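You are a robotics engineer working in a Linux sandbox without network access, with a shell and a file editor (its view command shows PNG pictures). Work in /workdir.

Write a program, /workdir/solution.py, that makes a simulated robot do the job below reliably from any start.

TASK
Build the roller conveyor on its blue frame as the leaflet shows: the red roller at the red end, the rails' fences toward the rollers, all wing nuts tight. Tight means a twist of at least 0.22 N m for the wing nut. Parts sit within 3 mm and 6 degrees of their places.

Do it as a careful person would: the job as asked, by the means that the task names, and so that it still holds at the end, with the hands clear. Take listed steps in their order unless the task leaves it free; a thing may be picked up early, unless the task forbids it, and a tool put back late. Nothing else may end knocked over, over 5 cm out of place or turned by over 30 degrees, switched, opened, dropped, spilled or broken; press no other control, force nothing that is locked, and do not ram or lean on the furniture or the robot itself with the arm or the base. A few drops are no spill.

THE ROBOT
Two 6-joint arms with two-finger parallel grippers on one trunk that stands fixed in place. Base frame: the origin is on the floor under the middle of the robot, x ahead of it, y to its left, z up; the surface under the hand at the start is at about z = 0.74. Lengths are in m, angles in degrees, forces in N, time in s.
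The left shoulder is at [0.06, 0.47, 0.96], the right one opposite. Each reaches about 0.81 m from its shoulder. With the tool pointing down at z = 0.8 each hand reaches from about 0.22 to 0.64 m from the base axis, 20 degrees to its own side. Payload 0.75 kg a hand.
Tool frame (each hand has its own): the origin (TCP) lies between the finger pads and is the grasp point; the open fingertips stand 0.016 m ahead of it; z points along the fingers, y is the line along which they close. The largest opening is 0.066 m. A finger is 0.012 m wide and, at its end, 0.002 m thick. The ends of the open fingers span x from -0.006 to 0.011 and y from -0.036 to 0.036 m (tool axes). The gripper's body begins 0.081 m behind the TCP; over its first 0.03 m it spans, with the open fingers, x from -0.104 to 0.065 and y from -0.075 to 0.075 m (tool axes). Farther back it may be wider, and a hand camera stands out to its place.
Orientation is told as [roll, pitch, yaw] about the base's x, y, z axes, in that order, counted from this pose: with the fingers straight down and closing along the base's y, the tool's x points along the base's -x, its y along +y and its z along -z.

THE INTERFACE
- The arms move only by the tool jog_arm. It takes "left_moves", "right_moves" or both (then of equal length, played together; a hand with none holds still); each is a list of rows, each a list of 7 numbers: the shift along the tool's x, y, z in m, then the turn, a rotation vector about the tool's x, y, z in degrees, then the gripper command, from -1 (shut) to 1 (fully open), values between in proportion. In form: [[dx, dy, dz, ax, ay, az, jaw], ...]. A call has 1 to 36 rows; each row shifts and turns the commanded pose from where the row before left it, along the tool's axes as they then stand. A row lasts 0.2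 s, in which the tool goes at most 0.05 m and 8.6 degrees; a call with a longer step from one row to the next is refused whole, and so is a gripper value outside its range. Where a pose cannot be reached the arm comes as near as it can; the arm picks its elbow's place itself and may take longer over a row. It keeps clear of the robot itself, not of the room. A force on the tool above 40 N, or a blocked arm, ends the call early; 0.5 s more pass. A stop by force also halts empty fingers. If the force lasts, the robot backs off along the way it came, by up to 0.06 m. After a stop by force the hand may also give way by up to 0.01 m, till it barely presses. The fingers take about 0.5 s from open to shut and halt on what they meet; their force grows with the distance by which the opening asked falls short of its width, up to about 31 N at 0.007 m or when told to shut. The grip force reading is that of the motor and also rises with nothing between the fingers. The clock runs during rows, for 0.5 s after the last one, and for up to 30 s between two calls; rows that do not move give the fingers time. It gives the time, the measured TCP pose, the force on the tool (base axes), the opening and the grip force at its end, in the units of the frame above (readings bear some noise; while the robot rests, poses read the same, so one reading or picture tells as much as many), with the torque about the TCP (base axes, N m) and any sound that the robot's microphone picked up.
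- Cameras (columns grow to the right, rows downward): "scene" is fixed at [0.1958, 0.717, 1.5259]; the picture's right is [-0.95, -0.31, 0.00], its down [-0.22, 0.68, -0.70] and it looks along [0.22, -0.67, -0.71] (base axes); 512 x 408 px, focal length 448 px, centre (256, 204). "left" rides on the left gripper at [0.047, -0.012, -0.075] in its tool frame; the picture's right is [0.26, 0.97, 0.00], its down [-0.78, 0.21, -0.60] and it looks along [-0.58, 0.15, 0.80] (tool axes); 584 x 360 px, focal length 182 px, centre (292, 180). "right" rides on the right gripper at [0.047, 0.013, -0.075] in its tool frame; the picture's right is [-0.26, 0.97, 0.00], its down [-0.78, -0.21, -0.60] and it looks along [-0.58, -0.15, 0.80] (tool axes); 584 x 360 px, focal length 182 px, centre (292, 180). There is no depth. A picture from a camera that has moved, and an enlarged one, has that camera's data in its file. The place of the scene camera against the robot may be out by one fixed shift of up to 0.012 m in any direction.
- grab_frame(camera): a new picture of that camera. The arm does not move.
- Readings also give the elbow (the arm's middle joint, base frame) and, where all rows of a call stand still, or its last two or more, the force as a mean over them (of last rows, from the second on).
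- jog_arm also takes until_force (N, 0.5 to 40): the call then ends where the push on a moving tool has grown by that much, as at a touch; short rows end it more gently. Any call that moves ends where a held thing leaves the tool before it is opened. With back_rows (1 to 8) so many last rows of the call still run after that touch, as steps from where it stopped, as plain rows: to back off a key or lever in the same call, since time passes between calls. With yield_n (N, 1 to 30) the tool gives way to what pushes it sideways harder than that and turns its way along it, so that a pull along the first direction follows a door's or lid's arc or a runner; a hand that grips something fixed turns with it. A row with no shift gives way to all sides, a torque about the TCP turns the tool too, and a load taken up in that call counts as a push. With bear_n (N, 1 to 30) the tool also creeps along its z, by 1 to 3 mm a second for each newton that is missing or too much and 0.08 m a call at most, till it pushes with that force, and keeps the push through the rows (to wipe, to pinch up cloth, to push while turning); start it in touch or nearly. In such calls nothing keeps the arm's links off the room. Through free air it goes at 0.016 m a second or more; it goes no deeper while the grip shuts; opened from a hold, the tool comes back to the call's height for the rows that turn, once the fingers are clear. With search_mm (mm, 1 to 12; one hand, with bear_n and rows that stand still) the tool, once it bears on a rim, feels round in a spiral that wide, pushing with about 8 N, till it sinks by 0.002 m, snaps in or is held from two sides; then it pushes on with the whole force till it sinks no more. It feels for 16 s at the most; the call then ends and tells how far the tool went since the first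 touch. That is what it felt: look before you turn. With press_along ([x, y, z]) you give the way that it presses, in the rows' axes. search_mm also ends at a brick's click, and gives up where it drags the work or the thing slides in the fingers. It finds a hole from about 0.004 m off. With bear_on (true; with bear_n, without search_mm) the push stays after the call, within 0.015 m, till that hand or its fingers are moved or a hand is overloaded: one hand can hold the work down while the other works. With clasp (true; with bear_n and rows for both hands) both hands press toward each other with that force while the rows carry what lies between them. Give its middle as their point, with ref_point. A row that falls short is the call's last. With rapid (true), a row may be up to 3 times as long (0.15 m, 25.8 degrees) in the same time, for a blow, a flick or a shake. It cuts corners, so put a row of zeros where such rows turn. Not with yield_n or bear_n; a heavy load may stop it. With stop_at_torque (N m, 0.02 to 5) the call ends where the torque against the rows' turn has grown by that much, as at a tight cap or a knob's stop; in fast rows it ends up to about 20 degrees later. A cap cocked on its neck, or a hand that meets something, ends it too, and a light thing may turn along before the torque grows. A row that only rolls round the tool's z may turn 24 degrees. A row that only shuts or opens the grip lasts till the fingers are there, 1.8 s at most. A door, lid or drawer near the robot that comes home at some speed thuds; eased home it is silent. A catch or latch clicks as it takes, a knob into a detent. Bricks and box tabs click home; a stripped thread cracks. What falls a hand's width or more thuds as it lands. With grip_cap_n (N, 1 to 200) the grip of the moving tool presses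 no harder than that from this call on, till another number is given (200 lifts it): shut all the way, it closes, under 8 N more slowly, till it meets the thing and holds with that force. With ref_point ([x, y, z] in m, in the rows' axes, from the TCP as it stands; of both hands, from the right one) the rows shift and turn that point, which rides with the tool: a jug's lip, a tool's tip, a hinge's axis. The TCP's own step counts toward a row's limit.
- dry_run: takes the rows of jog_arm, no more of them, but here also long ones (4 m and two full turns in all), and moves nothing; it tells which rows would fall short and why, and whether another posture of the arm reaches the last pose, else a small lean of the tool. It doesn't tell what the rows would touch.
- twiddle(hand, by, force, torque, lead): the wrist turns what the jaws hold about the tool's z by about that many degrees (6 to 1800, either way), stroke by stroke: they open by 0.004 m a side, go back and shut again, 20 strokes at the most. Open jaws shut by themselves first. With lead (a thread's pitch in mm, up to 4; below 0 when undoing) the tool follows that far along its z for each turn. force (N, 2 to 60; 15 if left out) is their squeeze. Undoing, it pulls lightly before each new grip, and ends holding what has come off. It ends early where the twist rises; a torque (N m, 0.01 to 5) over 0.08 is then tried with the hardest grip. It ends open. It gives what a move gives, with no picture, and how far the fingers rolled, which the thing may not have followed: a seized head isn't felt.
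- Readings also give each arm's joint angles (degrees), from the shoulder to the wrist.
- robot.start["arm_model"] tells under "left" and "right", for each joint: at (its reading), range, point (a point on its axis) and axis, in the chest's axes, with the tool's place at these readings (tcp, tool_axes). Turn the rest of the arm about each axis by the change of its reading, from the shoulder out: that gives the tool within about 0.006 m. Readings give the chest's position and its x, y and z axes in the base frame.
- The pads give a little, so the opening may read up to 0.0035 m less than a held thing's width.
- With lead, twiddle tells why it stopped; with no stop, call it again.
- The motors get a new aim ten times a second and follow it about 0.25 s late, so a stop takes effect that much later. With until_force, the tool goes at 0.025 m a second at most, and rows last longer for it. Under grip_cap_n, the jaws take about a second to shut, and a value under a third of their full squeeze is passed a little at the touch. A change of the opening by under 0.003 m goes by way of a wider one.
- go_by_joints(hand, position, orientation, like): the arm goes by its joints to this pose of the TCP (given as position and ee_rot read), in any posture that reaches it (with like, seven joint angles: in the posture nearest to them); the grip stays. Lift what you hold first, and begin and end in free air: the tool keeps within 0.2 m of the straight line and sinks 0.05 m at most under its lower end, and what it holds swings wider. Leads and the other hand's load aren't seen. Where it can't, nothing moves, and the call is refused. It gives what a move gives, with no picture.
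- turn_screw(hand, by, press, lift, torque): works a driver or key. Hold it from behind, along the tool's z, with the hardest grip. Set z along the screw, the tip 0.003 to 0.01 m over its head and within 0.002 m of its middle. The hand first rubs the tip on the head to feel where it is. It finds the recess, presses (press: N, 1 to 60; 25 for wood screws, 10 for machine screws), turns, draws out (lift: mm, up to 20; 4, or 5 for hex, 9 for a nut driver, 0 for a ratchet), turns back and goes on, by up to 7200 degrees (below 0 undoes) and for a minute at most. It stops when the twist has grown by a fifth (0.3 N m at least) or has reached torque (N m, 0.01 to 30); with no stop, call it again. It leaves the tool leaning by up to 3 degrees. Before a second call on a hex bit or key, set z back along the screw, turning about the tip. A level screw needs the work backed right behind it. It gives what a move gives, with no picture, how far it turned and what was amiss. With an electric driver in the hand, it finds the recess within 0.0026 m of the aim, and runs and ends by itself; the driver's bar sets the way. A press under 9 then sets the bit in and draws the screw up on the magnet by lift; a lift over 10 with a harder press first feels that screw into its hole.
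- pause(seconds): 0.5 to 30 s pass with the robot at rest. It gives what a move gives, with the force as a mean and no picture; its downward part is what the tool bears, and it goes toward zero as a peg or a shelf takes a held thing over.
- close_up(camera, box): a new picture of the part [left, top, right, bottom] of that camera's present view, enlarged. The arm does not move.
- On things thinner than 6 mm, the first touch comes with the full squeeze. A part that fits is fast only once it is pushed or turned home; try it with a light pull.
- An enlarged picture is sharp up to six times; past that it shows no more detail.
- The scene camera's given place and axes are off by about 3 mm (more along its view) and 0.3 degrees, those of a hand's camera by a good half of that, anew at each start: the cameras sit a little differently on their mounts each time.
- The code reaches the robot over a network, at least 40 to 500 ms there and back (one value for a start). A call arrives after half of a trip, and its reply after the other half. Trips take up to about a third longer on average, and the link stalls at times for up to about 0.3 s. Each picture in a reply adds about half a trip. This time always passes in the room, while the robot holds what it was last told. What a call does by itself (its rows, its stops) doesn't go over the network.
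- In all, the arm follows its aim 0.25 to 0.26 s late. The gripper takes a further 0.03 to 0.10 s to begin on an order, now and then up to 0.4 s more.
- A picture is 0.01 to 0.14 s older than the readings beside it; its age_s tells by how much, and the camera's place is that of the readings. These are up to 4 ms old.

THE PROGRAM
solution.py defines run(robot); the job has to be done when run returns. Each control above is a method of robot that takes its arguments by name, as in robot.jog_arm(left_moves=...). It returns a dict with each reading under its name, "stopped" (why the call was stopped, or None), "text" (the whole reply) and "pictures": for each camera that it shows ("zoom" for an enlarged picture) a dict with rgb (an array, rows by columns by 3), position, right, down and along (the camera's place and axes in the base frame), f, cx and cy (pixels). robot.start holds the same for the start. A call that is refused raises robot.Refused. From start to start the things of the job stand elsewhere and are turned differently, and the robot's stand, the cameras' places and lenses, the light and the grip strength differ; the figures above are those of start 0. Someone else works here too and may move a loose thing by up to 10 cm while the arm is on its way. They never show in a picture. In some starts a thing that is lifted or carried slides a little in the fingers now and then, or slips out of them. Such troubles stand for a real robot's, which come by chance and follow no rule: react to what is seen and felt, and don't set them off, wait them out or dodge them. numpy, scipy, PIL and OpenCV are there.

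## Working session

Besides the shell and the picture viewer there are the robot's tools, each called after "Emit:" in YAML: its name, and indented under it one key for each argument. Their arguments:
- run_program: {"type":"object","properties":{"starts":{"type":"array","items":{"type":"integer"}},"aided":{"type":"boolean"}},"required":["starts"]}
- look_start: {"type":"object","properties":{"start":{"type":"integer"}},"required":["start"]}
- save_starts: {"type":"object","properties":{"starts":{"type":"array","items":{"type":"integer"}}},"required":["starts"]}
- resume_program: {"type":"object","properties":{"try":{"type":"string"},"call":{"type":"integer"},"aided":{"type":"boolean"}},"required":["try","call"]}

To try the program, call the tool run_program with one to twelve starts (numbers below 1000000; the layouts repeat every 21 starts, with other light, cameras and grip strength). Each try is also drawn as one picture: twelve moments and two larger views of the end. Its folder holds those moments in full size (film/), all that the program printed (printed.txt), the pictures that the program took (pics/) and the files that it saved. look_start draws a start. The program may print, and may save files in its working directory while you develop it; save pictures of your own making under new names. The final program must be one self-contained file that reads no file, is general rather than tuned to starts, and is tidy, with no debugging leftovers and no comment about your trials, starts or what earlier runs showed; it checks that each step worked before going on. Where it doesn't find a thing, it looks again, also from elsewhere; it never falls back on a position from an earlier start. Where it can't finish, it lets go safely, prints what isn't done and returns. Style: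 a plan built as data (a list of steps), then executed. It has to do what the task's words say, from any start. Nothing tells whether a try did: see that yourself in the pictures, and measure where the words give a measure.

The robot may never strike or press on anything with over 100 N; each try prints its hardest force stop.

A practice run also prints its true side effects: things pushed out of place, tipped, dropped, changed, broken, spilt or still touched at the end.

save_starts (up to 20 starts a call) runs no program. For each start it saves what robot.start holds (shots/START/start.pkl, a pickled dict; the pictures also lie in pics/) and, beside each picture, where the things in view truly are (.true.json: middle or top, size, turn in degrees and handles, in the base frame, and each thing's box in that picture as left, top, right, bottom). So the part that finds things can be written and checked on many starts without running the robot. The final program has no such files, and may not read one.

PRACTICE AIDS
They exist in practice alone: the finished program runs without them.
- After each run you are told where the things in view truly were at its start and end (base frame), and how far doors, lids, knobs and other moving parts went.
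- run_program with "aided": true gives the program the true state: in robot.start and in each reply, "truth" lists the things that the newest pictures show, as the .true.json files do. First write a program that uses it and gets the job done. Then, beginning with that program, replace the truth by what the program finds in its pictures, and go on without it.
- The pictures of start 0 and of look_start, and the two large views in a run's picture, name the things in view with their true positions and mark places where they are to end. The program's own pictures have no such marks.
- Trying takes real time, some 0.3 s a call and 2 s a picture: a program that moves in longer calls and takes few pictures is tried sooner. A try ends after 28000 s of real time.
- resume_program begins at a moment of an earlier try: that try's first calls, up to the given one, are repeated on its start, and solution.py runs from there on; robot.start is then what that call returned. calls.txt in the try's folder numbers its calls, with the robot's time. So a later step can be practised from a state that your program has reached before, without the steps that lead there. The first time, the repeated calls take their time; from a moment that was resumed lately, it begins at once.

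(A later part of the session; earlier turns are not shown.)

```bash
cd /workdir && cat src/c_*.py src/d_*.py src/e_*.py
```

```text
# ---------------------------------------------------------------- where things are

class Belief:
    """A Kalman filter over the joints' offsets, the cameras' mounts and the poses of all things."""

    def __init__(self):
        self.nodes, self.cov = [], np.zeros((0, 0))

    def add(self, node):
        self.nodes.append(node)
        self.cov = np.pad(self.cov, (0, 6))
        return slice(len(self.cov) - 6, len(self.cov))

    def blur(self, node, cov, kept=1.0):
        """Keeps that share of what is known about the node and adds doubt."""
        self.cov[node.slot] *= kept
        self.cov[:, node.slot] *= kept
        self.cov[node.slot, node.slot] += cov

    def predict(self, camera, node):
        """The node's pose in the camera's axes, its derivative by the state and its covariance."""
        T = node.world()
        A = adjoint(inv(T)) @ (node.motions() - camera.motions())
        return inv(camera.world()) @ T, A, A @ self.cov @ A.T

    def update(self, camera, node, seen, information):
        """Takes in that the camera has seen the node at that pose."""
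        done = np.zeros(len(self.cov))
        for _ in range(3):
            T, A, S = self.predict(camera, node)
            gain = self.cov @ A.T @ information @ np.linalg.inv(S @ information + np.eye(6))
            change = gain @ (between(T, seen) + A @ done) - done
            done += change
            for other in self.nodes:
                other.nudge(change[other.slot])
        self.cov -= gain @ (A @ self.cov)
        self.cov = (self.cov + self.cov.T) / 2


def variances(spread):
    """A covariance from three deviations in mm and three in degrees."""
    return np.diag((np.array(spread) * [1, 1, 1, DEG, DEG, DEG]) ** 2)


class Node:
    """An uncertain pose, fixed to its parent or, with none, to the table."""

    def __init__(self, belief, parent=None, T=None, spread=0.0, shape=None):
        self.belief, self.slot, self.shape = belief, belief.add(self), shape
        self.put(parent, pose() if T is None else T, spread)

    def put(self, parent, T, spread):
        self.parent, self.T = parent, T
        self.loosen(spread, kept=0)

    def loosen(self, spread, kept=1.0):
        """Adds doubt, given in the parent's axes."""
        B = np.kron(np.eye(2), self.T[:3, :3].T)
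        self.belief.blur(self, B @ variances(spread) @ B.T, kept)

    def world(self):
        return self.parent.world() @ self.T if self.parent else self.T

    def motions(self):
        J = self.parent.motions() if self.parent else np.zeros((6, len(self.belief.cov)))
        J[:, self.slot] = self.own_motions()
        return J

    def own_motions(self):
        return adjoint(self.world())

    def nudge(self, by):
        self.T = moved(self.T, by)


# ---------------------------------------------------------------- arms

UPPER_ARM, ELBOW_JOG, FOREARM, HAND = 300.0, 60.0, 300.0, 200.0
JOINT_AXES = (2, 1, 1, 2, 1, 2)
LINKS = (pose(), pose(ELBOW_JOG, 0, UPPER_ARM), pose(z=FOREARM), pose(), pose(), pose(z=HAND))
JOINT_MIN = np.array([-120, -80, 15, -100, 15, -166]) * DEG
JOINT_MAX = np.array([120, 68, 150, 100, 118, 166]) * DEG
LONGEST_REACH = 600.0
WIDEST = 66.0


def chain(shoulder, q):
    """The tool's pose and each joint's motion about the world's origin."""
    T, motions = pose(*shoulder), np.zeros((6, 6))
    places = np.zeros((6, 3))
    for j, (axis, link) in enumerate(zip(JOINT_AXES, LINKS)):
        places[j], motions[3:, j] = T[:3, 3], T[:3, axis]
        T = T @ pose(turn=np.eye(3)[axis] * q[j]) @ link
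    motions[:3] = np.cross(places, motions[3:].T).T
    return T, motions


def joints_for(shoulder, T, longest=605.0):
    """Joint angles for one tool pose or a stack of them, and how far the wrist would be from the shoulder."""
    wrist = T[..., :3, 3] - HAND * T[..., :3, 2] - shoulder
    reach = norm(wrist)
    span, upper = np.clip(reach, 50, longest), np.hypot(UPPER_ARM, ELBOW_JOG)
    slope, waist = np.arccos(wrist[..., 2] / reach), np.arctan2(wrist[..., 1], wrist[..., 0])
    lift = slope - np.arccos((upper ** 2 + span ** 2 - FOREARM ** 2) / (2 * upper * span))
    lift = lift - np.arctan2(ELBOW_JOG, UPPER_ARM)
    pitch = slope + np.arccos((FOREARM ** 2 + span ** 2 - upper ** 2) / (2 * FOREARM * span))
    R = Rotation.from_euler("ZY", np.stack([waist, pitch], -1)).inv().as_matrix() @ T[..., :3, :3]
    return np.stack([waist, lift, pitch - lift, np.arctan2(R[..., 1, 2], R[..., 0, 2]),
                     np.arccos(R[..., 2, 2]), np.arctan2(R[..., 2, 1], -R[..., 2, 0])], -1), reach


class Joints(Node):
    """The tool's pose by the joints' readings and their offsets."""

    def __init__(self, belief, shoulder):
        self.shoulder, self.reading, self.offset = shoulder, np.zeros(6), np.zeros(6)
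        super().__init__(belief)
        belief.blur(self, np.diag((np.array([1.2, 1, 1, 3.5, 2.5, 3]) * DEG) ** 2))

    def own_motions(self):
        return self.axes

    def nudge(self, by):
        self.offset = self.offset + by
        self.T, self.axes = chain(self.shoulder, self.reading + self.offset)


class Arm:
    """Moves one arm by its joints, leading each by the slack that its friction gives it."""

    WOBBLE = np.array([0.5, 0.5, 0.5, 0.12, 0.12, 0.12])
    SAG = np.array([0, 0.4, 0, 0, 0, 0]) * DEG
    SLACK = np.array([0.3, 0.72, 0.42, 0.1, 0.08, 0.22]) * DEG
    TRIAL_SHIFTS = np.array(list(product(*[np.linspace(-8, 8, 33)] * 3))) * [1, 1, 2.5]

    def __init__(self, robot, belief, name):
        self.robot, self.name = robot, name
        self.side = 1 if name == "left" else -1
        self.shoulder = np.array([60, 470 * self.side, 960 - TABLE_Z])
        self.joints = Joints(belief, self.shoulder)
        self.tool = Node(belief, self.joints, spread=self.WOBBLE)
        self.fingers = [Node(belief, self.tool, shape=shape) for shape in FINGERS]
        self.read(robot.start)
        picture = robot.start["pictures"][name]
        u, _, vt = np.linalg.svd(np.c_[picture["right"], picture["down"], picture["along"]])
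        lens = pose(*(np.array(picture["position"]) * 1000 - TABLE_Z * UP))
        lens[:3, :3] = u @ vt
        self.camera = Node(belief, self.tool, inv(self.tool.world()) @ lens, (2, 2, 2, 0.25, 0.25, 0.25))
        self.whole_view = Picture(picture)
        self.aim, self.jaw = self.joints.reading, WIDEST

    @property
    def q(self):
        return self.joints.reading + self.joints.offset

    def read(self, reply):
        T = pose(*(np.array(reply[self.name + "_position"]) * 1000 - TABLE_Z * UP))
        T[:3, :3] = Rotation.from_euler("xyz", reply[self.name + "_ee_rot"], degrees=True).as_matrix() * [-1, 1, -1]
        reading = joints_for(self.shoulder, T)[0]
        kept = 0.99 * np.exp(-norm(reading - self.joints.reading) / (30 * DEG))
        self.tool.T = moved(pose(), kept * between(pose(), self.tool.T))
        self.tool.loosen(self.WOBBLE * np.sqrt(1 - kept ** 2), kept)
        self.joints.reading = reading
        self.joints.nudge(0)
        self.reply, self.opening = reply, reply[self.name + "_opening"] * 1000
        for side, finger in zip(BOTH, self.fingers):
            finger.put(self.tool, pose(y=side * self.opening / 2), (0.05, 0.2, 0.05, 0.05, 0.05, 0.05))

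    def solve(self, T):
        return joints_for(self.shoulder, T @ inv(self.tool.T), LONGEST_REACH)[0]

    def strain(self, T):
        """How awkward tool poses are for this arm: infinite where it cannot work in them."""
        q, reach = joints_for(self.shoulder, T)
        able = ((q > JOINT_MIN) & (q < JOINT_MAX)).all(-1) & (reach < LONGEST_REACH - 8)
        lean = np.arccos(np.clip(-T[..., 2, 2], -1, 1))
        cost = (lean / (30 * DEG)) ** 2 + ramp(reach, 550, 590) ** 2 + 0.3 * (q[..., 5] / np.pi) ** 2
        return np.where(able, cost, np.inf)

    def send(self, aims, jaw, **options):
        """Plays one row for each aim. Tells why the robot stopped early, if it did."""
        self.jaw = float(np.clip(jaw, 0, WIDEST))
        for first in range(0, len(aims), 36):
            batch = aims[first:first + 36]
            poses = [chain(self.shoulder, aim)[0] for aim in [self.aim] + batch]
            rows = [(between(at, to) / [1000, 1000, 1000, DEG, DEG, DEG]).tolist() + [2 * self.jaw / WIDEST - 1]
                    for at, to in zip(poses, poses[1:])]
            self.read(self.robot.jog_arm(**{self.name + "_moves": rows}, **options))
            self.aim = batch[-1]
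            if self.reply["stopped"]:
                self.aim = self.joints.reading - self.SAG
                return self.reply["stopped"]
        return None

    def take_up_slack(self, went):
        """After a free move, each joint that went somewhere trails its aim by about its whole slack."""
        lead = np.clip(self.aim + self.SAG - self.joints.reading, -self.SLACK, self.SLACK)
        trailing = np.where(abs(went) > 0.12 * DEG, self.SLACK * np.sign(went), lead)
        self.aim = self.joints.reading - self.SAG + 0.6 * lead + 0.4 * trailing

    def glide(self, path, jaw=None, speed=40.0, touching=False):
        """Goes through a list of joint angles, at `speed` mm a row at most."""
        aims, at, aim = [], self.q, self.aim
        for goal in path:
            end = goal - self.joints.offset - self.SAG + self.SLACK * np.clip((goal - at) / (0.2 * DEG), -1, 1)
            T, axes = chain(self.shoulder, (at + goal) / 2)
            motion = adjoint(inv(T)) @ axes @ (end - aim)
            count = int(max(norm(motion[:3]) / speed, norm(motion[3:]) / (7 * DEG))) + 1
            aims += list(np.linspace(aim, end, count + 1)[1:])
            last, at, aim = at, goal, end
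        if len(aims) > 1:
            aims.insert(-1, 0.7 * aims[-1] + 0.3 * aims[-2])
        if self.send(aims + aims[-1:], self.jaw if jaw is None else jaw):
            raise Trouble(f"the {self.name} arm was stopped: {self.reply['stopped']}")
        if not touching:
            self.take_up_slack(self.q - last)

    def shift_aim(self, shifts, yaw=0.0):
        T = chain(self.shoulder, self.aim)[0]
        T = T @ pose(turn=yaw * T[2, :3])
        if self.send([joints_for(self.shoulder, pose(*by) @ T)[0] for by in shifts + shifts[-1:]], self.jaw):
            raise Trouble(f"the {self.name} arm was stopped: {self.reply['stopped']}")

    def inch(self, by, touching=False):
        """Shifts the tool a little, by the shift of the aim that does it best through the joints' slack.

        Where it may touch, it takes up the slack first, so as to go straight. Against something fixed it presses,
        the harder the longer the shift is.
        """
        J = adjoint(pose(*-self.joints.T[:3, 3])) @ self.joints.axes
        shifts, before = self.TRIAL_SHIFTS + by, self.q
        lead = self.aim + self.SAG - self.joints.reading + shifts @ np.linalg.inv(J)[:, :3].T
        miss = (lead - np.clip(lead, -self.SLACK, self.SLACK)) @ J[:3].T - by
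        best = shifts[(norm(miss * [1, 1, 0.5]) ** 2 + 0.001 * norm(shifts) ** 2).argmin()]
        self.shift_aim([best - rest * by for rest in ((0.9, 0.6, 0.3, 0) if touching else [0])])
        LOG(2, 'inch', by, 'cmd', best, 'went', J[:3] @ (self.q - before), 'F', self.reply[self.name + '_ft_force'])  #DEV
        if not touching:
            self.take_up_slack(self.q - before)

    def line(self, T, jaw=None, **options):
        """Goes straight to a tool pose."""
        start = self.tool.world()
        way = between(start, T)
        count = int(norm(way[:3]) / 12) + 1
        self.glide([self.solve(moved(start, way * (k + 1) / count)) for k in range(count)], jaw, **options)

    def settle(self, T, point, within):
        """Works a point, given in tool axes, to where it would be with the tool at T."""
        for attempt in range(12):
            miss = apply(T, point) - apply(self.tool.world(), point)
            if norm(miss / within) < max(1, attempt / 5):
                LOG(1, 'settle', attempt, miss, between(self.tool.world(), T)[3:] / DEG)  #DEV
                return
            if norm(miss) > 30:
                break
            self.inch(0.85 * miss)
        raise Trouble(f"the {self.name} hand does not get to its place")

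    def roll(self, angle, degrees_a_row=15, **options):
        """Turns the last joint alone. Tells whether it was stopped."""
        count = int(abs(angle) / (degrees_a_row * DEG)) + 1
        return bool(self.send(list(np.linspace(self.aim, self.aim + np.eye(6)[5] * angle, count + 1)[1:]), self.jaw, **options))

    def force(self):
        return np.array(self.reply[self.name + "_ft_force"])

    def twist(self):
        """The torque against a clockwise turn of a hand that points down, in N m."""
        return self.reply[self.name + "_moment"][2]

    def grip(self, width):
        self.send([self.aim] * 3, width)

    def release(self, width):
        """Stops pushing and opens the fingers."""
        T, slack = (chain(self.shoulder, q)[0] for q in (self.aim, self.joints.reading - self.SAG))
        if norm(between(T, slack)[:3]) > 25:
            self.send(list(np.linspace(self.aim, self.joints.reading - self.SAG, 9)), self.jaw)
            T = slack
        T[:3, 3] = slack[:3, 3]
        self.send([joints_for(self.shoulder, T)[0]] * 3, width)

# ---------------------------------------------------------------- pictures

Sighting = namedtuple("Sighting", "quality T information share")


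def sample(image, pixels):
    return cv2.remap(image, np.ascontiguousarray(pixels, np.float32), None, cv2.INTER_LINEAR,
                     borderMode=cv2.BORDER_REPLICATE)


def fill(mask, outlines, grown=0):
    """Paints the convex hulls of sets of pixels, widened by that many pixels."""
    for pixels in outlines:
        hull = cv2.convexHull(np.int32(np.clip(pixels, -1e4, 1e4) * 8))
        cv2.fillConvexPoly(mask, hull, 1, shift=3)
        if grown >= 1:
            cv2.polylines(mask, [hull], True, 1, int(2 * grown), shift=3)
    return mask


class Picture:
    """A camera's picture with its lens. All poses here are in the camera's axes."""

    def __init__(self, picture):
        self.rgb, self.f = np.float32(picture["rgb"]), picture["f"]
        self.centre = np.array([picture["cx"], picture["cy"]]) - 0.5
        self.size = np.array(self.rgb.shape[1::-1])
        self.layers = {}

    def pixels(self, points):
        return points[..., :2] / np.maximum(points[..., 2:], 1) * self.f + self.centre

    def shows(self, points):
        pixels = self.pixels(points)
        return ((pixels > 3) & (pixels < self.size - 4)).all(-1) & (points[..., 2] > 10)

    def tones(self):
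        """Brightness, redness and blueness, in logarithms."""
        r, g, b = cv2.split(np.log(cv2.GaussianBlur(self.rgb, (0, 0), 0.7) + 12))
        return (r + g + b) / 3, r - g, b - g

    def layer(self, scale):
        """The image to find edges in: plain colours at the finest scale, mostly hue at the coarser ones."""
        if scale not in self.layers:
            image = self.rgb if scale == 1 else cv2.merge(self.tones()) * np.float32([70, 160, 160])
            self.layers[scale] = cv2.GaussianBlur(image, (0, 0), 0.7 * scale)
        return self.layers[scale]

    def colours(self):
        """How much each pixel looks like each material, judged against the table's own colour."""
        light, red, blue = self.tones()
        wood = (red > 0.1) & (red < 0.6) & (blue < -0.2) & (blue > -2.6 * red)
        if wood.sum() < 500:
            return dict.fromkeys(("blue", "red", "yellow", "wood", "grey"), 0 * light)
        red, blue = red / np.median(red[wood]), blue / np.median(blue[wood])
        lit = ramp(light - np.median(light[wood]), -1.2, -0.8)
        found = {"blue": ramp(blue, -0.3, -0.6) * ramp(red, -0.4, -0.8) * lit,
                 "red": ramp(red, 1.8, 2.5),
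                 "yellow": ramp(blue - red, 0.55, 0.9) * ramp(blue, 0.9, 1.2)}
        found["wood"] = ramp(abs(blue - red), 0.6, 0.4) * ramp(blue + red, 1.2, 1.5) * (1 - found["red"])
        odd = abs(light - cv2.medianBlur(np.uint8(40 * light), 31) / np.float32(40))
        found["grey"] = (np.maximum(ramp(blue + red, 1.7, 1.1), ramp(odd, 0.25, 0.6))
                         * (1 - found["blue"]) * (1 - found["red"]) * (1 - found["yellow"]))
        return found

    def silhouette(self, bodies, grown=0):
        outlines = [apply(T, solid) for shape, T in bodies for solid in shape.solids]
        return fill(np.zeros(self.rgb.shape[:2], np.float32),
                    [self.pixels(points) for points in outlines if points[:, 2].min() > 5], grown)

    def outline(self, shape, T, blockers):
        """The shape's edge points that can be seen, how plainly each should show, and what share is not hidden."""
        eye, points = inv(T)[:3, 3], apply(T, shape.points)
        view = unit(eye - shape.points)
        a, b = (shape.face1 * view).sum(1), (shape.face2 * view).sum(1)
        contour = (a > 0) != (b > 0)
        index = np.flatnonzero(contour | (shape.sharp & (a > 0.12) & (b > 0.12)))
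        index = facing = index[~shape.hides(shape.points[index], eye, -0.05)]
        index = index[self.shows(points[index])]
        for other, place in blockers:
            middle = apply(place, other.middle)
            near = index[norm(np.cross(unit(points[index]), middle)) < other.radius + 2]
            if len(near):
                back = inv(place)
                index = np.setdiff1d(index, near[other.hides(apply(back, points[near]), back[:3, 3], 0.4)], True)
        plainness = (0.3 + 0.7 * contour[index]) * norm(np.cross(shape.along[index], view[index]))
        return index, plainness, len(index) / len(facing)

    def project(self, shape, T, index):
        """The edge points' pixels, the edges' normals, and how a move of the shape shifts them along these."""
        points = apply(T, shape.points[index])
        normals = unit(np.cross(points, shape.along[index] @ T[:3, :3].T)[:, :2])
        slope = np.c_[normals, -(normals * points[:, :2]).sum(1) / points[:, 2]] * self.f / points[:, 2:] @ T[:3, :3]
        return self.pixels(points), normals, np.c_[slope, np.cross(shape.points[index], slope)]

    def edges(self, pixels, normals, scale, reach):
        """How far along each normal the likeliest edge lies, in pixels, and whether there is one."""
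        steps = np.arange(-reach - 2, reach + 3)
        across = pixels[:, None] + normals[:, None] * steps[:, None] * scale
        aside = normals[:, None, ::-1] * [1.5 * scale, -1.5 * scale]
        profile = sum(sample(self.layer(scale), across + side * aside) for side in (-1, 0, 1)) / 3
        contrast = norm(profile[:, 2:] - profile[:, :-2])
        before, here, after = contrast[:, :-2], contrast[:, 1:-1], contrast[:, 2:]
        peak = (here > before) & (here >= after) & (here > 8)
        best = np.arange(len(peak)), (peak * np.sqrt(here) * np.exp(-0.8 * (steps[2:-2] / reach) ** 2)).argmax(1)
        a, b, c = before[best], here[best], after[best]
        return scale * (steps[2:-2][best[1]] + peak[best] * (a - c) / np.minimum(2 * (a - 2 * b + c), -1e-6)), peak[best]

    def slide(self, shape, T, blockers, reach):
        """T swung about the camera, by up to `reach` pixels, to where its outline lies on edges."""
        index = self.outline(shape, T, blockers)[0]
        if len(index) < 10:
            return T
        pixels, normals, _ = self.project(shape, T, index[::len(index) // 120 + 1])
        scale = 1.5 if reach < 15 else 3 if reach < 45 else 6
        steps = np.arange(-round(reach / scale), round(reach / scale) + 1) * scale
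        shifts = np.array(list(product(steps, steps)))
        ahead, behind = (sample(self.layer(scale), (pixels + side * scale * normals)[:, None] + shifts) for side in BOTH)
        shift = shifts[(np.sqrt(norm(ahead - behind)).sum(0) * (1 - 0.1 * (norm(shifts) / reach) ** 2)).argmax()]
        middle = pixels.mean(0) - self.centre
        return swing(np.r_[middle, self.f], np.r_[middle + shift, self.f]) @ T

    def fit(self, shape, T, blockers, expected, cov, scales):
        """Pulls the shape's outline from T onto the picture's edges, coarse to fine."""
        prior = np.linalg.inv(cov)
        for scale, reach in [(scale, 4) for scale in scales] + [(1, 3), (1, 2)]:
            index, plainness, share = self.outline(shape, T, blockers)
            if len(index) < 15:
                return Sighting(0, T, None, 0)
            for _ in range(2):
                pixels, normals, J = self.project(shape, T, index)
                offset, found = self.edges(pixels, normals, scale, reach)
                pull, step = prior @ between(T, expected), np.zeros(6)
                for _ in range(4):
                    miss = (offset - J @ step) / (scale * reach)
                    weight = found / (1 + (miss / 0.3) ** 2) ** 2 / (0.6 * scale * reach) ** 2
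                    information = J.T * weight @ J
                    step = np.linalg.solve(information + prior, J.T @ (weight * offset) + pull)
                T = moved(T, step)
        tolerance = 0.7 + shape.rounding * self.f / apply(T, shape.points[index])[:, 2]
        floor = variances([0.1] * 3 + [6 / shape.radius] * 3)
        depth = (inv(T)[:3, 3] - shape.middle) * 0.1 / shape.radius
        floor[:3, :3] += np.outer(depth, depth)
        information = np.linalg.solve(np.eye(6) + information @ floor, information)
        return Sighting(np.average(found & (abs(offset - J @ step) < tolerance), weights=plainness), T, information, share)

    def track(self, shape, expected, cov, blockers, enough, tries):
        """Finds a shape near its expected pose, starting from other likely poses while the fit is poor."""
        index, _, share = self.outline(shape, expected, blockers)
        if len(index) < 20:
            return Sighting(0, expected, None, 0)
        J = self.project(shape, expected, index)[2]
        doubt = np.sqrt(((J @ cov) * J).sum(1).mean())
        scales = [scale for scale in (6, 3, 1.5) if scale < min(doubt, 0.05 * shape.radius * self.f / norm(expected[:3, 3]))]
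        draws = np.random.default_rng(0).multivariate_normal(np.zeros(6), cov, tries - 1)
        best = None
        for draw in [np.zeros(6), *draws]:
            T = moved(expected, draw)
            if doubt > 2:
                T = self.slide(shape, T, blockers, min(3 * doubt, 90))
            seen = self.fit(shape, T, blockers, expected, cov, scales)
            seen = seen._replace(quality=seen.quality * min(1, 1.2 * seen.share / share))
            if best is None or seen.quality > best.quality:
                best = seen
            if best.quality > enough:
                break
        return best
```

```bash
cd /workdir && cat src/f_*.py src/g_*.py
```

```text
# ---------------------------------------------------------------- the bench as the cameras show it

CELL, MAP_CORNER, MAP_SIZE = 3.0, np.array([120.0, -660.0]), (250, 540)
MAP_POINTS = np.dstack(np.meshgrid(*map(np.arange, MAP_SIZE))) * CELL + MAP_CORNER
GAZE = unit(np.array([-0.2, 0.0, 1.0]))
GOOD_FIT, FAIR_FIT = 0.62, 0.52
PLAIN_VIEW = {False: 0.7, True: 0.4}
Trial = namedtuple("Trial", "score seen kind T spread")


def on_table(shift, turn):
    """The spread of a pose that is unsure only along the table."""
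    return shift, shift, 0.1, 0.1, 0.1, turn


FRAME_DOUBTS = on_table(0.7, 0.25), on_table(4, 2)
PART_DOUBTS = (1.2, 1.2, 0.5, 0, 0, 1), (3, 3, 2, 2, 2, 4)


def footprint(bodies, grown=0.0):
    """The table map's cells under these shapes."""
    return fill(np.zeros(MAP_SIZE[::-1], np.uint8),
                [(apply(T, solid)[:, :2] - MAP_CORNER) / CELL for shape, T in bodies for solid in shape.solids], grown / CELL)


def matches(colour, wood, shape, turns, count):
    """The best places and turns for a shape on the map: its colour must lie under it and wood around it."""
    half = int((shape.radius + 25) / CELL)
    scores = []
    for turn in turns:
        outlines = [apply(turn, solid)[:, :2] / CELL + half for solid in shape.solids]
        core, near, far = (fill(np.zeros((2 * half + 1,) * 2, np.float32), outlines, grown) for grown in (0, 3, 6))
        scores.append(cv2.filter2D(colour, -1, core / core.sum()) * cv2.filter2D(wood, -1, (far - near) / (far - near).sum()))
    best, which = np.max(scores, 0), np.argmax(scores, 0)
    for _ in range(count):
        cell = np.unravel_index(best.argmax(), best.shape)
        if best[cell] < 0.2:
            return
        T = pose(*MAP_POINTS[cell]) @ turns[which[cell]]
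        LOG(2, 'match', T[:2, 3], best[cell])  #DEV
        best *= 1 - footprint([(shape, T)], 12)
        yield T


class Thing(Node):
    """A part of the kit. Its parent is the hand that holds it, or the frame once it is fitted."""

    def __init__(self, belief, kind):
        super().__init__(belief, shape=kind.shape)
        self.kind, self.known, self.origin = kind, False, None

    def hand_over(self, parent, ideal, free, spread):
        """Fixes the thing to another parent at the ideal pose; along and about the free axes it stays as it is."""
        T = inv(parent.world()) @ self.world() if parent else self.world()
        placed = pose(turn=Rotation.from_matrix(T[:3, :3] @ ideal[:3, :3].T).as_rotvec() * free[3:]) @ ideal
        placed[:3, 3] = ideal[:3, 3] + (T - ideal)[:3, 3] * free[:3]
        self.put(parent, placed, spread)


class Bench:
    """Knows the arms, the things and the bare table, and keeps that up to date from pictures."""

    def __init__(self, robot):
        self.robot, self.belief = robot, Belief()
        self.arms = [Arm(robot, self.belief, name) for name in ("right", "left")]
        self.things = [Thing(self.belief, kind) for kind in KIT]
        self.frame, self.probe = self.things[0], Node(self.belief)
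        self.assembly = {}
        self.table, self.cradle, self.leaflet = footprint([]), footprint([]), np.zeros((0, 3))

    def known(self, *but):
        return [thing for thing in self.things if thing.known and thing not in but]

    def occupant(self, seat):
        return next((thing for thing in self.known() if thing.kind is seat.kind and thing.parent is self.frame
                     and norm(thing.T[:2, 3] - seat.T[:2, 3]) < 10), None)

    def nearest_seat(self, kind, T):
        """The pose in the frame's axes of the place for this kind that is most like T."""
        return min((seat.T @ twin for seat in SEATS if seat.kind is kind for twin in kind.twins),
                   key=lambda seat: norm(between(self.frame.T @ seat, T) * [1, 1, 1, 100, 100, 100]))

    def confirm_seat(self, thing):
        """Tells whether a part sits in one of its places, and if so counts it as part of the frame."""
        seat = self.nearest_seat(thing.kind, thing.world())
        if not seated(thing.kind, inv(self.frame.T) @ thing.world(), seat):
            return False
        thing.hand_over(self.frame, seat, np.r_[UP, UP] * (thing.kind is NUT), 0.5)
        return True

    def snap(self, arm, points=None, margin=8.0):
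        """A picture from the hand's camera, enlarged as far as these points allow."""
        view = arm.whole_view
        if points is not None:
            points = apply(inv(arm.camera.world()), points)
            points = points[view.shows(points)]
        if points is not None and len(points):
            pixels, border = view.pixels(points), margin * view.f / points[:, 2:]
            low, high = (pixels - border).min(0), (pixels + border).max(0)
            size = view.size * max(1 / 6, *(high - low) / view.size)
            if size[0] < 0.85 * view.size[0]:
                corner = np.clip((low + high - size) / 2, 0, view.size - size)
                reply = self.robot.close_up(camera=arm.name, box=np.r_[corner, corner + size].tolist())
                return Picture(reply["pictures"]["zoom"])
        return Picture(self.robot.grab_frame(camera=arm.name)["pictures"][arm.name])

    def in_view(self, arm, nodes):
        back = inv(arm.camera.world())
        return [(node.shape, back @ node.world()) for node in nodes]

    def blockers(self, arm, *but):
        return self.in_view(arm, arm.fingers + self.known(*but))

    def track(self, arm, picture, node, expected, cov, tries):
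        """Fits a node's shape to the picture. The frame is sought together with the parts that are fitted to it."""
        shape, parts = node.shape, tuple(thing for thing in self.known() if thing.parent is node and thing.kind is not NUT)
        if parts:
            if parts not in self.assembly:
                self.assembly = {parts: Shape(shape.solids + [apply(part.T, solid) for part in parts for solid in part.shape.solids], 4)}
            shape = self.assembly[parts]
        others = [other for other in arm.fingers + self.known(*parts) if other is not node]
        seen = picture.track(shape, expected, cov, self.in_view(arm, others), 0.68 if parts else 0.78, tries)
        SEEN(self, arm, node, expected, cov, seen)  #DEV
        return seen

    def sight(self, arm, picture, node, tries=4, share=0.03):
        """Finds a node in the picture near where it is believed to be, and learns from it."""
        expected, _, cov = self.belief.predict(arm.camera, node)
        seen = self.track(arm, picture, node, expected, cov, tries)
        if seen.quality < FAIR_FIT or seen.share < share:
            return False
        self.belief.update(arm.camera, node, seen.T, seen.information)
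        return True

    def look(self, arm, node, *doubts):
        """Takes a close picture of a node and seeks it there, with each of these further doubts in turn."""
        picture = self.snap(arm, apply(node.world(), node.shape.points))
        for doubt in doubts or (FRAME_DOUBTS if node is self.frame else PART_DOUBTS):
            node.loosen(doubt)
            if self.sight(arm, picture, node, 4 + int(2 * np.max(doubt))):
                return True
        return False

    def overhead(self, arm, picture, image, height):
        """An image laid out on the table map, as if all that it shows were at that height."""
        camera = arm.camera.world()
        places = np.dstack([MAP_POINTS, np.full(self.table.shape, height)])
        points = apply(inv(camera), places)
        steep = unit(camera[:3, 3] - places)[..., 2] > 0.6
        return sample(np.float32(image), picture.pixels(points)) * (picture.shows(points) & steep)

    def discover_frame(self, arm, picture):
        colours = picture.colours()
        blue, red, wood = (self.overhead(arm, picture, colours[name], 35) for name in ("blue", "red", "wood"))
        paint = blue + red + self.overhead(arm, picture, colours["yellow"], FRAME_TOP) * any(map(self.occupant, RAIL_SEATS))
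        turns = [rz(yaw * DEG) for yaw in range(-90, 90, 4)]
        for T in matches(cv2.dilate(np.minimum(paint, 1), np.ones((3, 3))), 0.5 + wood / 2, FRAME.shape, turns, 2):
            redness = (red - blue) * footprint([(FRAME.shape, T)], 9)
            if (redness * ((MAP_POINTS - T[:2, 3]) @ T[:2, 1])).sum() > 0:
                T = T @ rz(np.pi)
            self.frame.put(None, T, on_table(30, 8))
            expected, _, cov = self.belief.predict(arm.camera, self.frame)
            cov = np.linalg.inv(np.linalg.inv(cov) + np.linalg.inv(variances((5, 5, 20, 6, 6, 2))))
            seen = self.track(arm, picture, self.frame, expected, cov, 10)
            if seen.quality > GOOD_FIT and seen.share > 0.5:
                self.belief.update(arm.camera, self.frame, seen.T, seen.information)
                self.frame.known = True
                return True
        return False

    def missing(self, kind):
        return [thing for thing in self.things if thing.kind is kind and not thing.known]

    def identify(self, arm, guesses, askew=False):
        """Looks closely at one place and takes the best of these (kind, pose) guesses, if it fits well."""
        picture = self.snap(arm, np.vstack([apply(T, kind.shape.corners) for kind, T in guesses]), 15)
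        blockers, trials = self.blockers(arm), []
        for kind, T in guesses:
            self.probe.put(None, T, on_table(6, 8))
            expected, _, cov = self.belief.predict(arm.camera, self.probe)
            seen = picture.track(kind.shape, expected, cov, blockers, 1, 1)
            trials.append(Trial(seen.quality, seen, kind, T, on_table(20, 30)))
        for trial in sorted(trials, key=lambda trial: trial.score)[-3 - 4 * askew:]:
            shape = trial.kind.shape
            seen = picture.track(shape, trial.seen.T, variances((2, 2, 1, 1, 1, 3)), blockers, 0.85, 6)
            trials.append(trial._replace(score=seen.quality, seen=seen))
            if askew:
                spread = (4, 4, 4) + (min(12, 15 / shape.radius / DEG),) * 3
                seen = picture.track(shape, seen.T, variances(spread), blockers, 0.85, 8)
                trials.append(Trial(seen.quality - 0.1, seen, trial.kind, arm.camera.world() @ seen.T, spread))
        best = max(trials, key=lambda trial: trial.score * (trial.seen.share > PLAIN_VIEW[askew]))
        LOG(1, 'identify', best.kind.name, best.T[:3, 3], 'up', best.T[2, :3], np.array(sorted(t.score for t in trials)[-3:]), 'sh', best.seen.share, 'other', max([t.score for t in trials if t.kind is not best.kind or abs(t.T[2, :3] @ best.T[2, :3]) < .8] + [0]), len(guesses))  #DEV
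        NOTE('fit', tag='identify ' + best.kind.name, kind=best.kind.name, T=best.seen.T, quality=best.score, blockers=blockers)  #DEV
        if best.score > GOOD_FIT and best.seen.share > PLAIN_VIEW[askew] and self.missing(best.kind):
            thing = self.missing(best.kind)[0]
            thing.put(None, best.T, best.spread)
            self.belief.update(arm.camera, thing, best.seen.T, best.seen.information)
            thing.T = raised(thing.T, max(0, -apply(thing.T, thing.shape.corners)[:, 2].min()))
            thing.known = True
            self.confirm_seat(thing)

    def search(self, arm, askew=False):
        """Takes a picture, identifies the things that are still missing and returns where it shows bare table.

        With `askew` these may lie any way up, and on or against other things.
        """
        picture = self.snap(arm)
        self.sight(arm, picture, self.frame, tries=1, share=0.3)
        colours = picture.colours()
        open_view = 1 - picture.silhouette(self.in_view(arm, arm.fingers), 4)
        explained = picture.silhouette(self.in_view(arm, self.known()), 4)
        for alike in ((RAIL,), (RED_ROLLER,), (STEEL_ROLLER,), (BUSH, NUT)):
            first, wanted = alike[0], sum(len(self.missing(kind)) for kind in alike)
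            if not wanted:
                continue
            similar = [thing for thing in self.known() if thing.kind.colour == first.colour or not askew]
            unexplained = colours[first.colour] * open_view * (1 - picture.silhouette(self.in_view(arm, similar), 4))
            height = apply(first.rests[0], first.shape.middle)[2]
            colour, ground = (self.overhead(arm, picture, image, height)
                              for image in (unexplained, np.maximum(colours["wood"], askew * explained * (1 - unexplained))))
            turns = [pose()] if first is BUSH else [rz(yaw * DEG) for yaw in range(0, 180, 4)]
            for T in matches(colour, ground, first.shape, turns, wanted + 2):
                share = arm.whole_view.outline(first.shape, inv(arm.camera.world()) @ T @ first.rests[0], self.blockers(arm))[2]
                if any(map(self.missing, alike)) and share > PLAIN_VIEW[askew]:
                    self.identify(arm, self.guesses(arm, alike, raised(T, height), askew), askew)
        return self.overhead(arm, picture, colours["wood"] * open_view, 0) > 0.5

    def guesses(self, arm, alike, middle, askew):
        """The ways in which a part may lie if its middle shows at that point."""
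        eye = arm.camera.world()[:3, 3]
        ray = middle[:3, 3] - eye
        over_frame = (abs(apply(inv(self.frame.T), middle[:3, 3])[:2]) < (FRAME_HALF_X + 30, FRAME_HALF_Y + 30)).all()
        found = []
        for kind, lift in product(alike, (0, 27, 55) if askew and over_frame else [0]):
            for rest in kind.rests if askew else kind.rests[:1]:
                small = range(0, 180, 15) if abs(rest[2, 2]) > 0.99 else range(0, 360, 20)
                for yaw in small if kind.shape.radius < 50 else (-3, 0, 3, 177, 180, 183):
                    T = rz(yaw * DEG + between(pose(), middle)[5]) @ raised(rest, lift)
                    x, y, z = apply(T, kind.shape.middle)
                    found.append((kind, pose(*(eye + ray * (z - eye[2]) / ray[2])[:2] - (x, y)) @ T))
        return found

# ---------------------------------------------------------------- getting about

TRUNK_FRONT, TRUNK_TOP = 175.0, 98.0
SURVEY = ((490, 40), (330, 120), (300, 430), (300, 680), (500, 330), (660, 300), (640, 40))
CALIBRATION = (((490, 40), 340, 0), ((470, 70), 260, -60), ((470, 30), 270, 50))


class Scout(Bench):
    """Moves the arms over the bench and looks around with them."""

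    def __init__(self, robot):
        super().__init__(robot)
        self.out, self.home = list(self.arms), None

    def load(self, arm):
        """The corners of the hand and of what it holds, in tool axes."""
        carried = [node for node in arm.fingers + self.known() if node.parent is arm.tool]
        return np.vstack([PALM.corners] + [apply(node.T, node.shape.corners) for node in carried])

    def travel(self, arm, goal, jaw=None):
        """Takes the tool to a pose: up, across above everything, and down. The other arm makes way first."""
        for other in self.out:
            if other is not arm:
                self.withdraw(other)
        self.out = [arm]
        self.cross(arm, goal, jaw)

    def withdraw(self, arm):
        self.cross(arm, chain(arm.shoulder, np.array([10 * arm.side, -25, 115, 0, 90, 0]) * DEG)[0])

    def cross(self, arm, goal, jaw=None):
        load, start = self.load(arm), arm.tool.world()
        level = 15 + max([STUD_TOP] + [apply(thing.world(), thing.shape.corners)[:, 2].max()
                                       for thing in self.known() if thing.parent is not arm.tool])

        def aloft(T):
            return raised(T, max(0, level - apply(T, load)[:, 2].min()))

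        def upright(A, B):
            count = int(np.ceil(abs(B[2, 3] - A[2, 3]) / 20))
            return [arm.solve(A + (B - A) * (k + 1) / count) for k in range(count)]

        path = upright(start, aloft(start))
        if path and jaw is not None and jaw != arm.jaw:
            arm.glide(path)
            path = []
        first, last = arm.solve(aloft(start)), arm.solve(aloft(goal))
        count = int(max(norm(goal[:3, 3] - start[:3, 3]) / 60, norm(last - first) / (12 * DEG))) + 1
        for q in np.linspace(first, last, count + 1)[1:-1]:
            T = aloft(chain(arm.shoulder, q)[0])
            intrusion = TRUNK_FRONT + 15 - apply(T, load[len(PALM.corners):])[:, 0].min()
            path.append(arm.solve(pose(x=max(0, intrusion)) @ T))
        laden = any(thing.parent is arm.tool for thing in self.known())
        arm.glide(path + [last] + upright(aloft(goal), goal), jaw, 20 if laden else 40)

    def view(self, arm, place, distance=340, yaw=0, jaw=WIDEST):
        """Points the clear part of a hand's camera at a place on the table."""
        outward = unit(np.r_[place - arm.shoulder[:2], 0])
        tool = rz((yaw - 15) * arm.side * DEG) @ ry(np.pi) @ pose(*-(arm.camera.T[:3, 3] + distance * GAZE))
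        poses = np.array([pose(*place, turn=np.cross(outward, UP) * lean * DEG) @ tool for lean in range(0, 50, 5)])
        strain = arm.strain(poses)
        if np.isfinite(strain.min()):
            self.travel(arm, poses[strain.argmin()], jaw)

    def calibrate(self, arm):
        """Learns the camera's mount from the fingers, and the joints' offsets from several views of the frame."""
        views = 0
        for (x, y), distance, yaw in CALIBRATION + tuple((place, 340, 0) for place in SURVEY):
            place = np.array([x, y * arm.side], float)
            self.view(arm, (place + self.frame.T[:2, 3]) / 2 if self.frame.known else place, distance, yaw)
            picture = self.snap(arm)
            views += self.sight(arm, picture, self.frame, 12, 0.3) if self.frame.known else self.discover_frame(arm, picture)
            if views == len(CALIBRATION):
                break
        else:
            raise Trouble("the frame is not found")
        for width in (14, 45):
            arm.grip(width)
            picture = self.snap(arm, np.vstack([apply(finger.world(), finger.shape.points) for finger in arm.fingers]), 1)
            for finger in arm.fingers:
                self.sight(arm, picture, finger)

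    def survey(self):
        """Finds the frame and all parts."""
        for arm in self.arms:
            self.calibrate(arm)
            for x, y in SURVEY:
                self.view(arm, np.array([x, y * arm.side]))
                self.table |= self.search(arm)
        self.find_all()
        self.home = self.frame.T[:3, 3]
        self.chart()

    def overview(self, arm):
        """Sees from above where the frame has got to."""
        self.view(arm, self.frame.T[:2, 3], 300)
        self.frame.known = self.look(arm, self.frame, on_table(4, 2), on_table(15, 5))

    def find_all(self):
        for thing in self.things:
            while not thing.known:
                self.find(thing)

    def find(self, thing):
        """Looks for a thing around the place where it was last, from several sides, and then all over the bench."""
        last, missing = thing.world()[:2, 3], len(self.missing(thing.kind))
        around = [(last, 240, 0), (last, 240, 80), (last, 340, -70), (last, 200, -30)] if last.any() else []
        everywhere = [(np.array([x, y * side]), 300, yaw) for yaw in (30, -50) for side in BOTH for x, y in SURVEY]
        for place, distance, yaw in around + everywhere:
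            arm = min(self.arms, key=lambda arm: norm(arm.shoulder[:2] - place) - 150 * (arm in self.out))
            self.view(arm, place, distance, yaw)
            if thing is self.frame:
                self.discover_frame(arm, self.snap(arm))
            else:
                self.search_seats(arm, thing.kind, place)
                self.search(arm, askew=True)
            if len(self.missing(thing.kind)) < missing:
                return
        raise Trouble(f"a {thing.kind.name} is not found")

    def search_seats(self, arm, kind, place):
        """Looks whether a missing part has landed in one of its places near here."""
        turns = [pose(z=z) @ rz(yaw * DEG) for z in (0, 5, 10) for yaw in range(0, 180, 15)] if kind is NUT else [pose()]
        for seat in SEATS:
            T = self.frame.T @ seat.T
            if seat.kind is kind and self.missing(kind) and not self.occupant(seat) and norm(T[:2, 3] - place) < 40:
                self.identify(arm, [(kind, T @ turn) for turn in turns], askew=True)

    def chart(self):
        """Completes the map: the table goes on under the parts, the rollers' cradle is no table, and the leaflet
        rises where the table ends behind the frame."""
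        hull = fill(footprint([]), [np.argwhere(self.table)[:, ::-1]])
        self.table |= hull & footprint([(thing.shape, thing.T) for thing in self.known()], 18)
        x, y = np.moveaxis(MAP_POINTS - self.frame.T[:2, 3], -1, 0)
        covered = (cv2.blur(np.float32(self.table), (15, 15)) < 0.5) & (x > FRAME_HALF_X + 20) & (abs(y) < 350)
        depth = np.cumsum(covered, axis=1) * CELL
        self.leaflet = np.dstack([MAP_POINTS, 1.5 * depth - 20])[::5, ::3][(covered & (depth < 180))[::5, ::3]]
        self.table &= abs(y) < 380
        rollers = [apply(thing.T, box(about(0, 58), about(0, 40), [0])) for thing in self.known() if thing.shape is RED_ROLLER.shape]
        if rollers:
            self.cradle = fill(footprint([]), [(np.vstack(rollers)[:, :2] - MAP_CORNER) / CELL])
```

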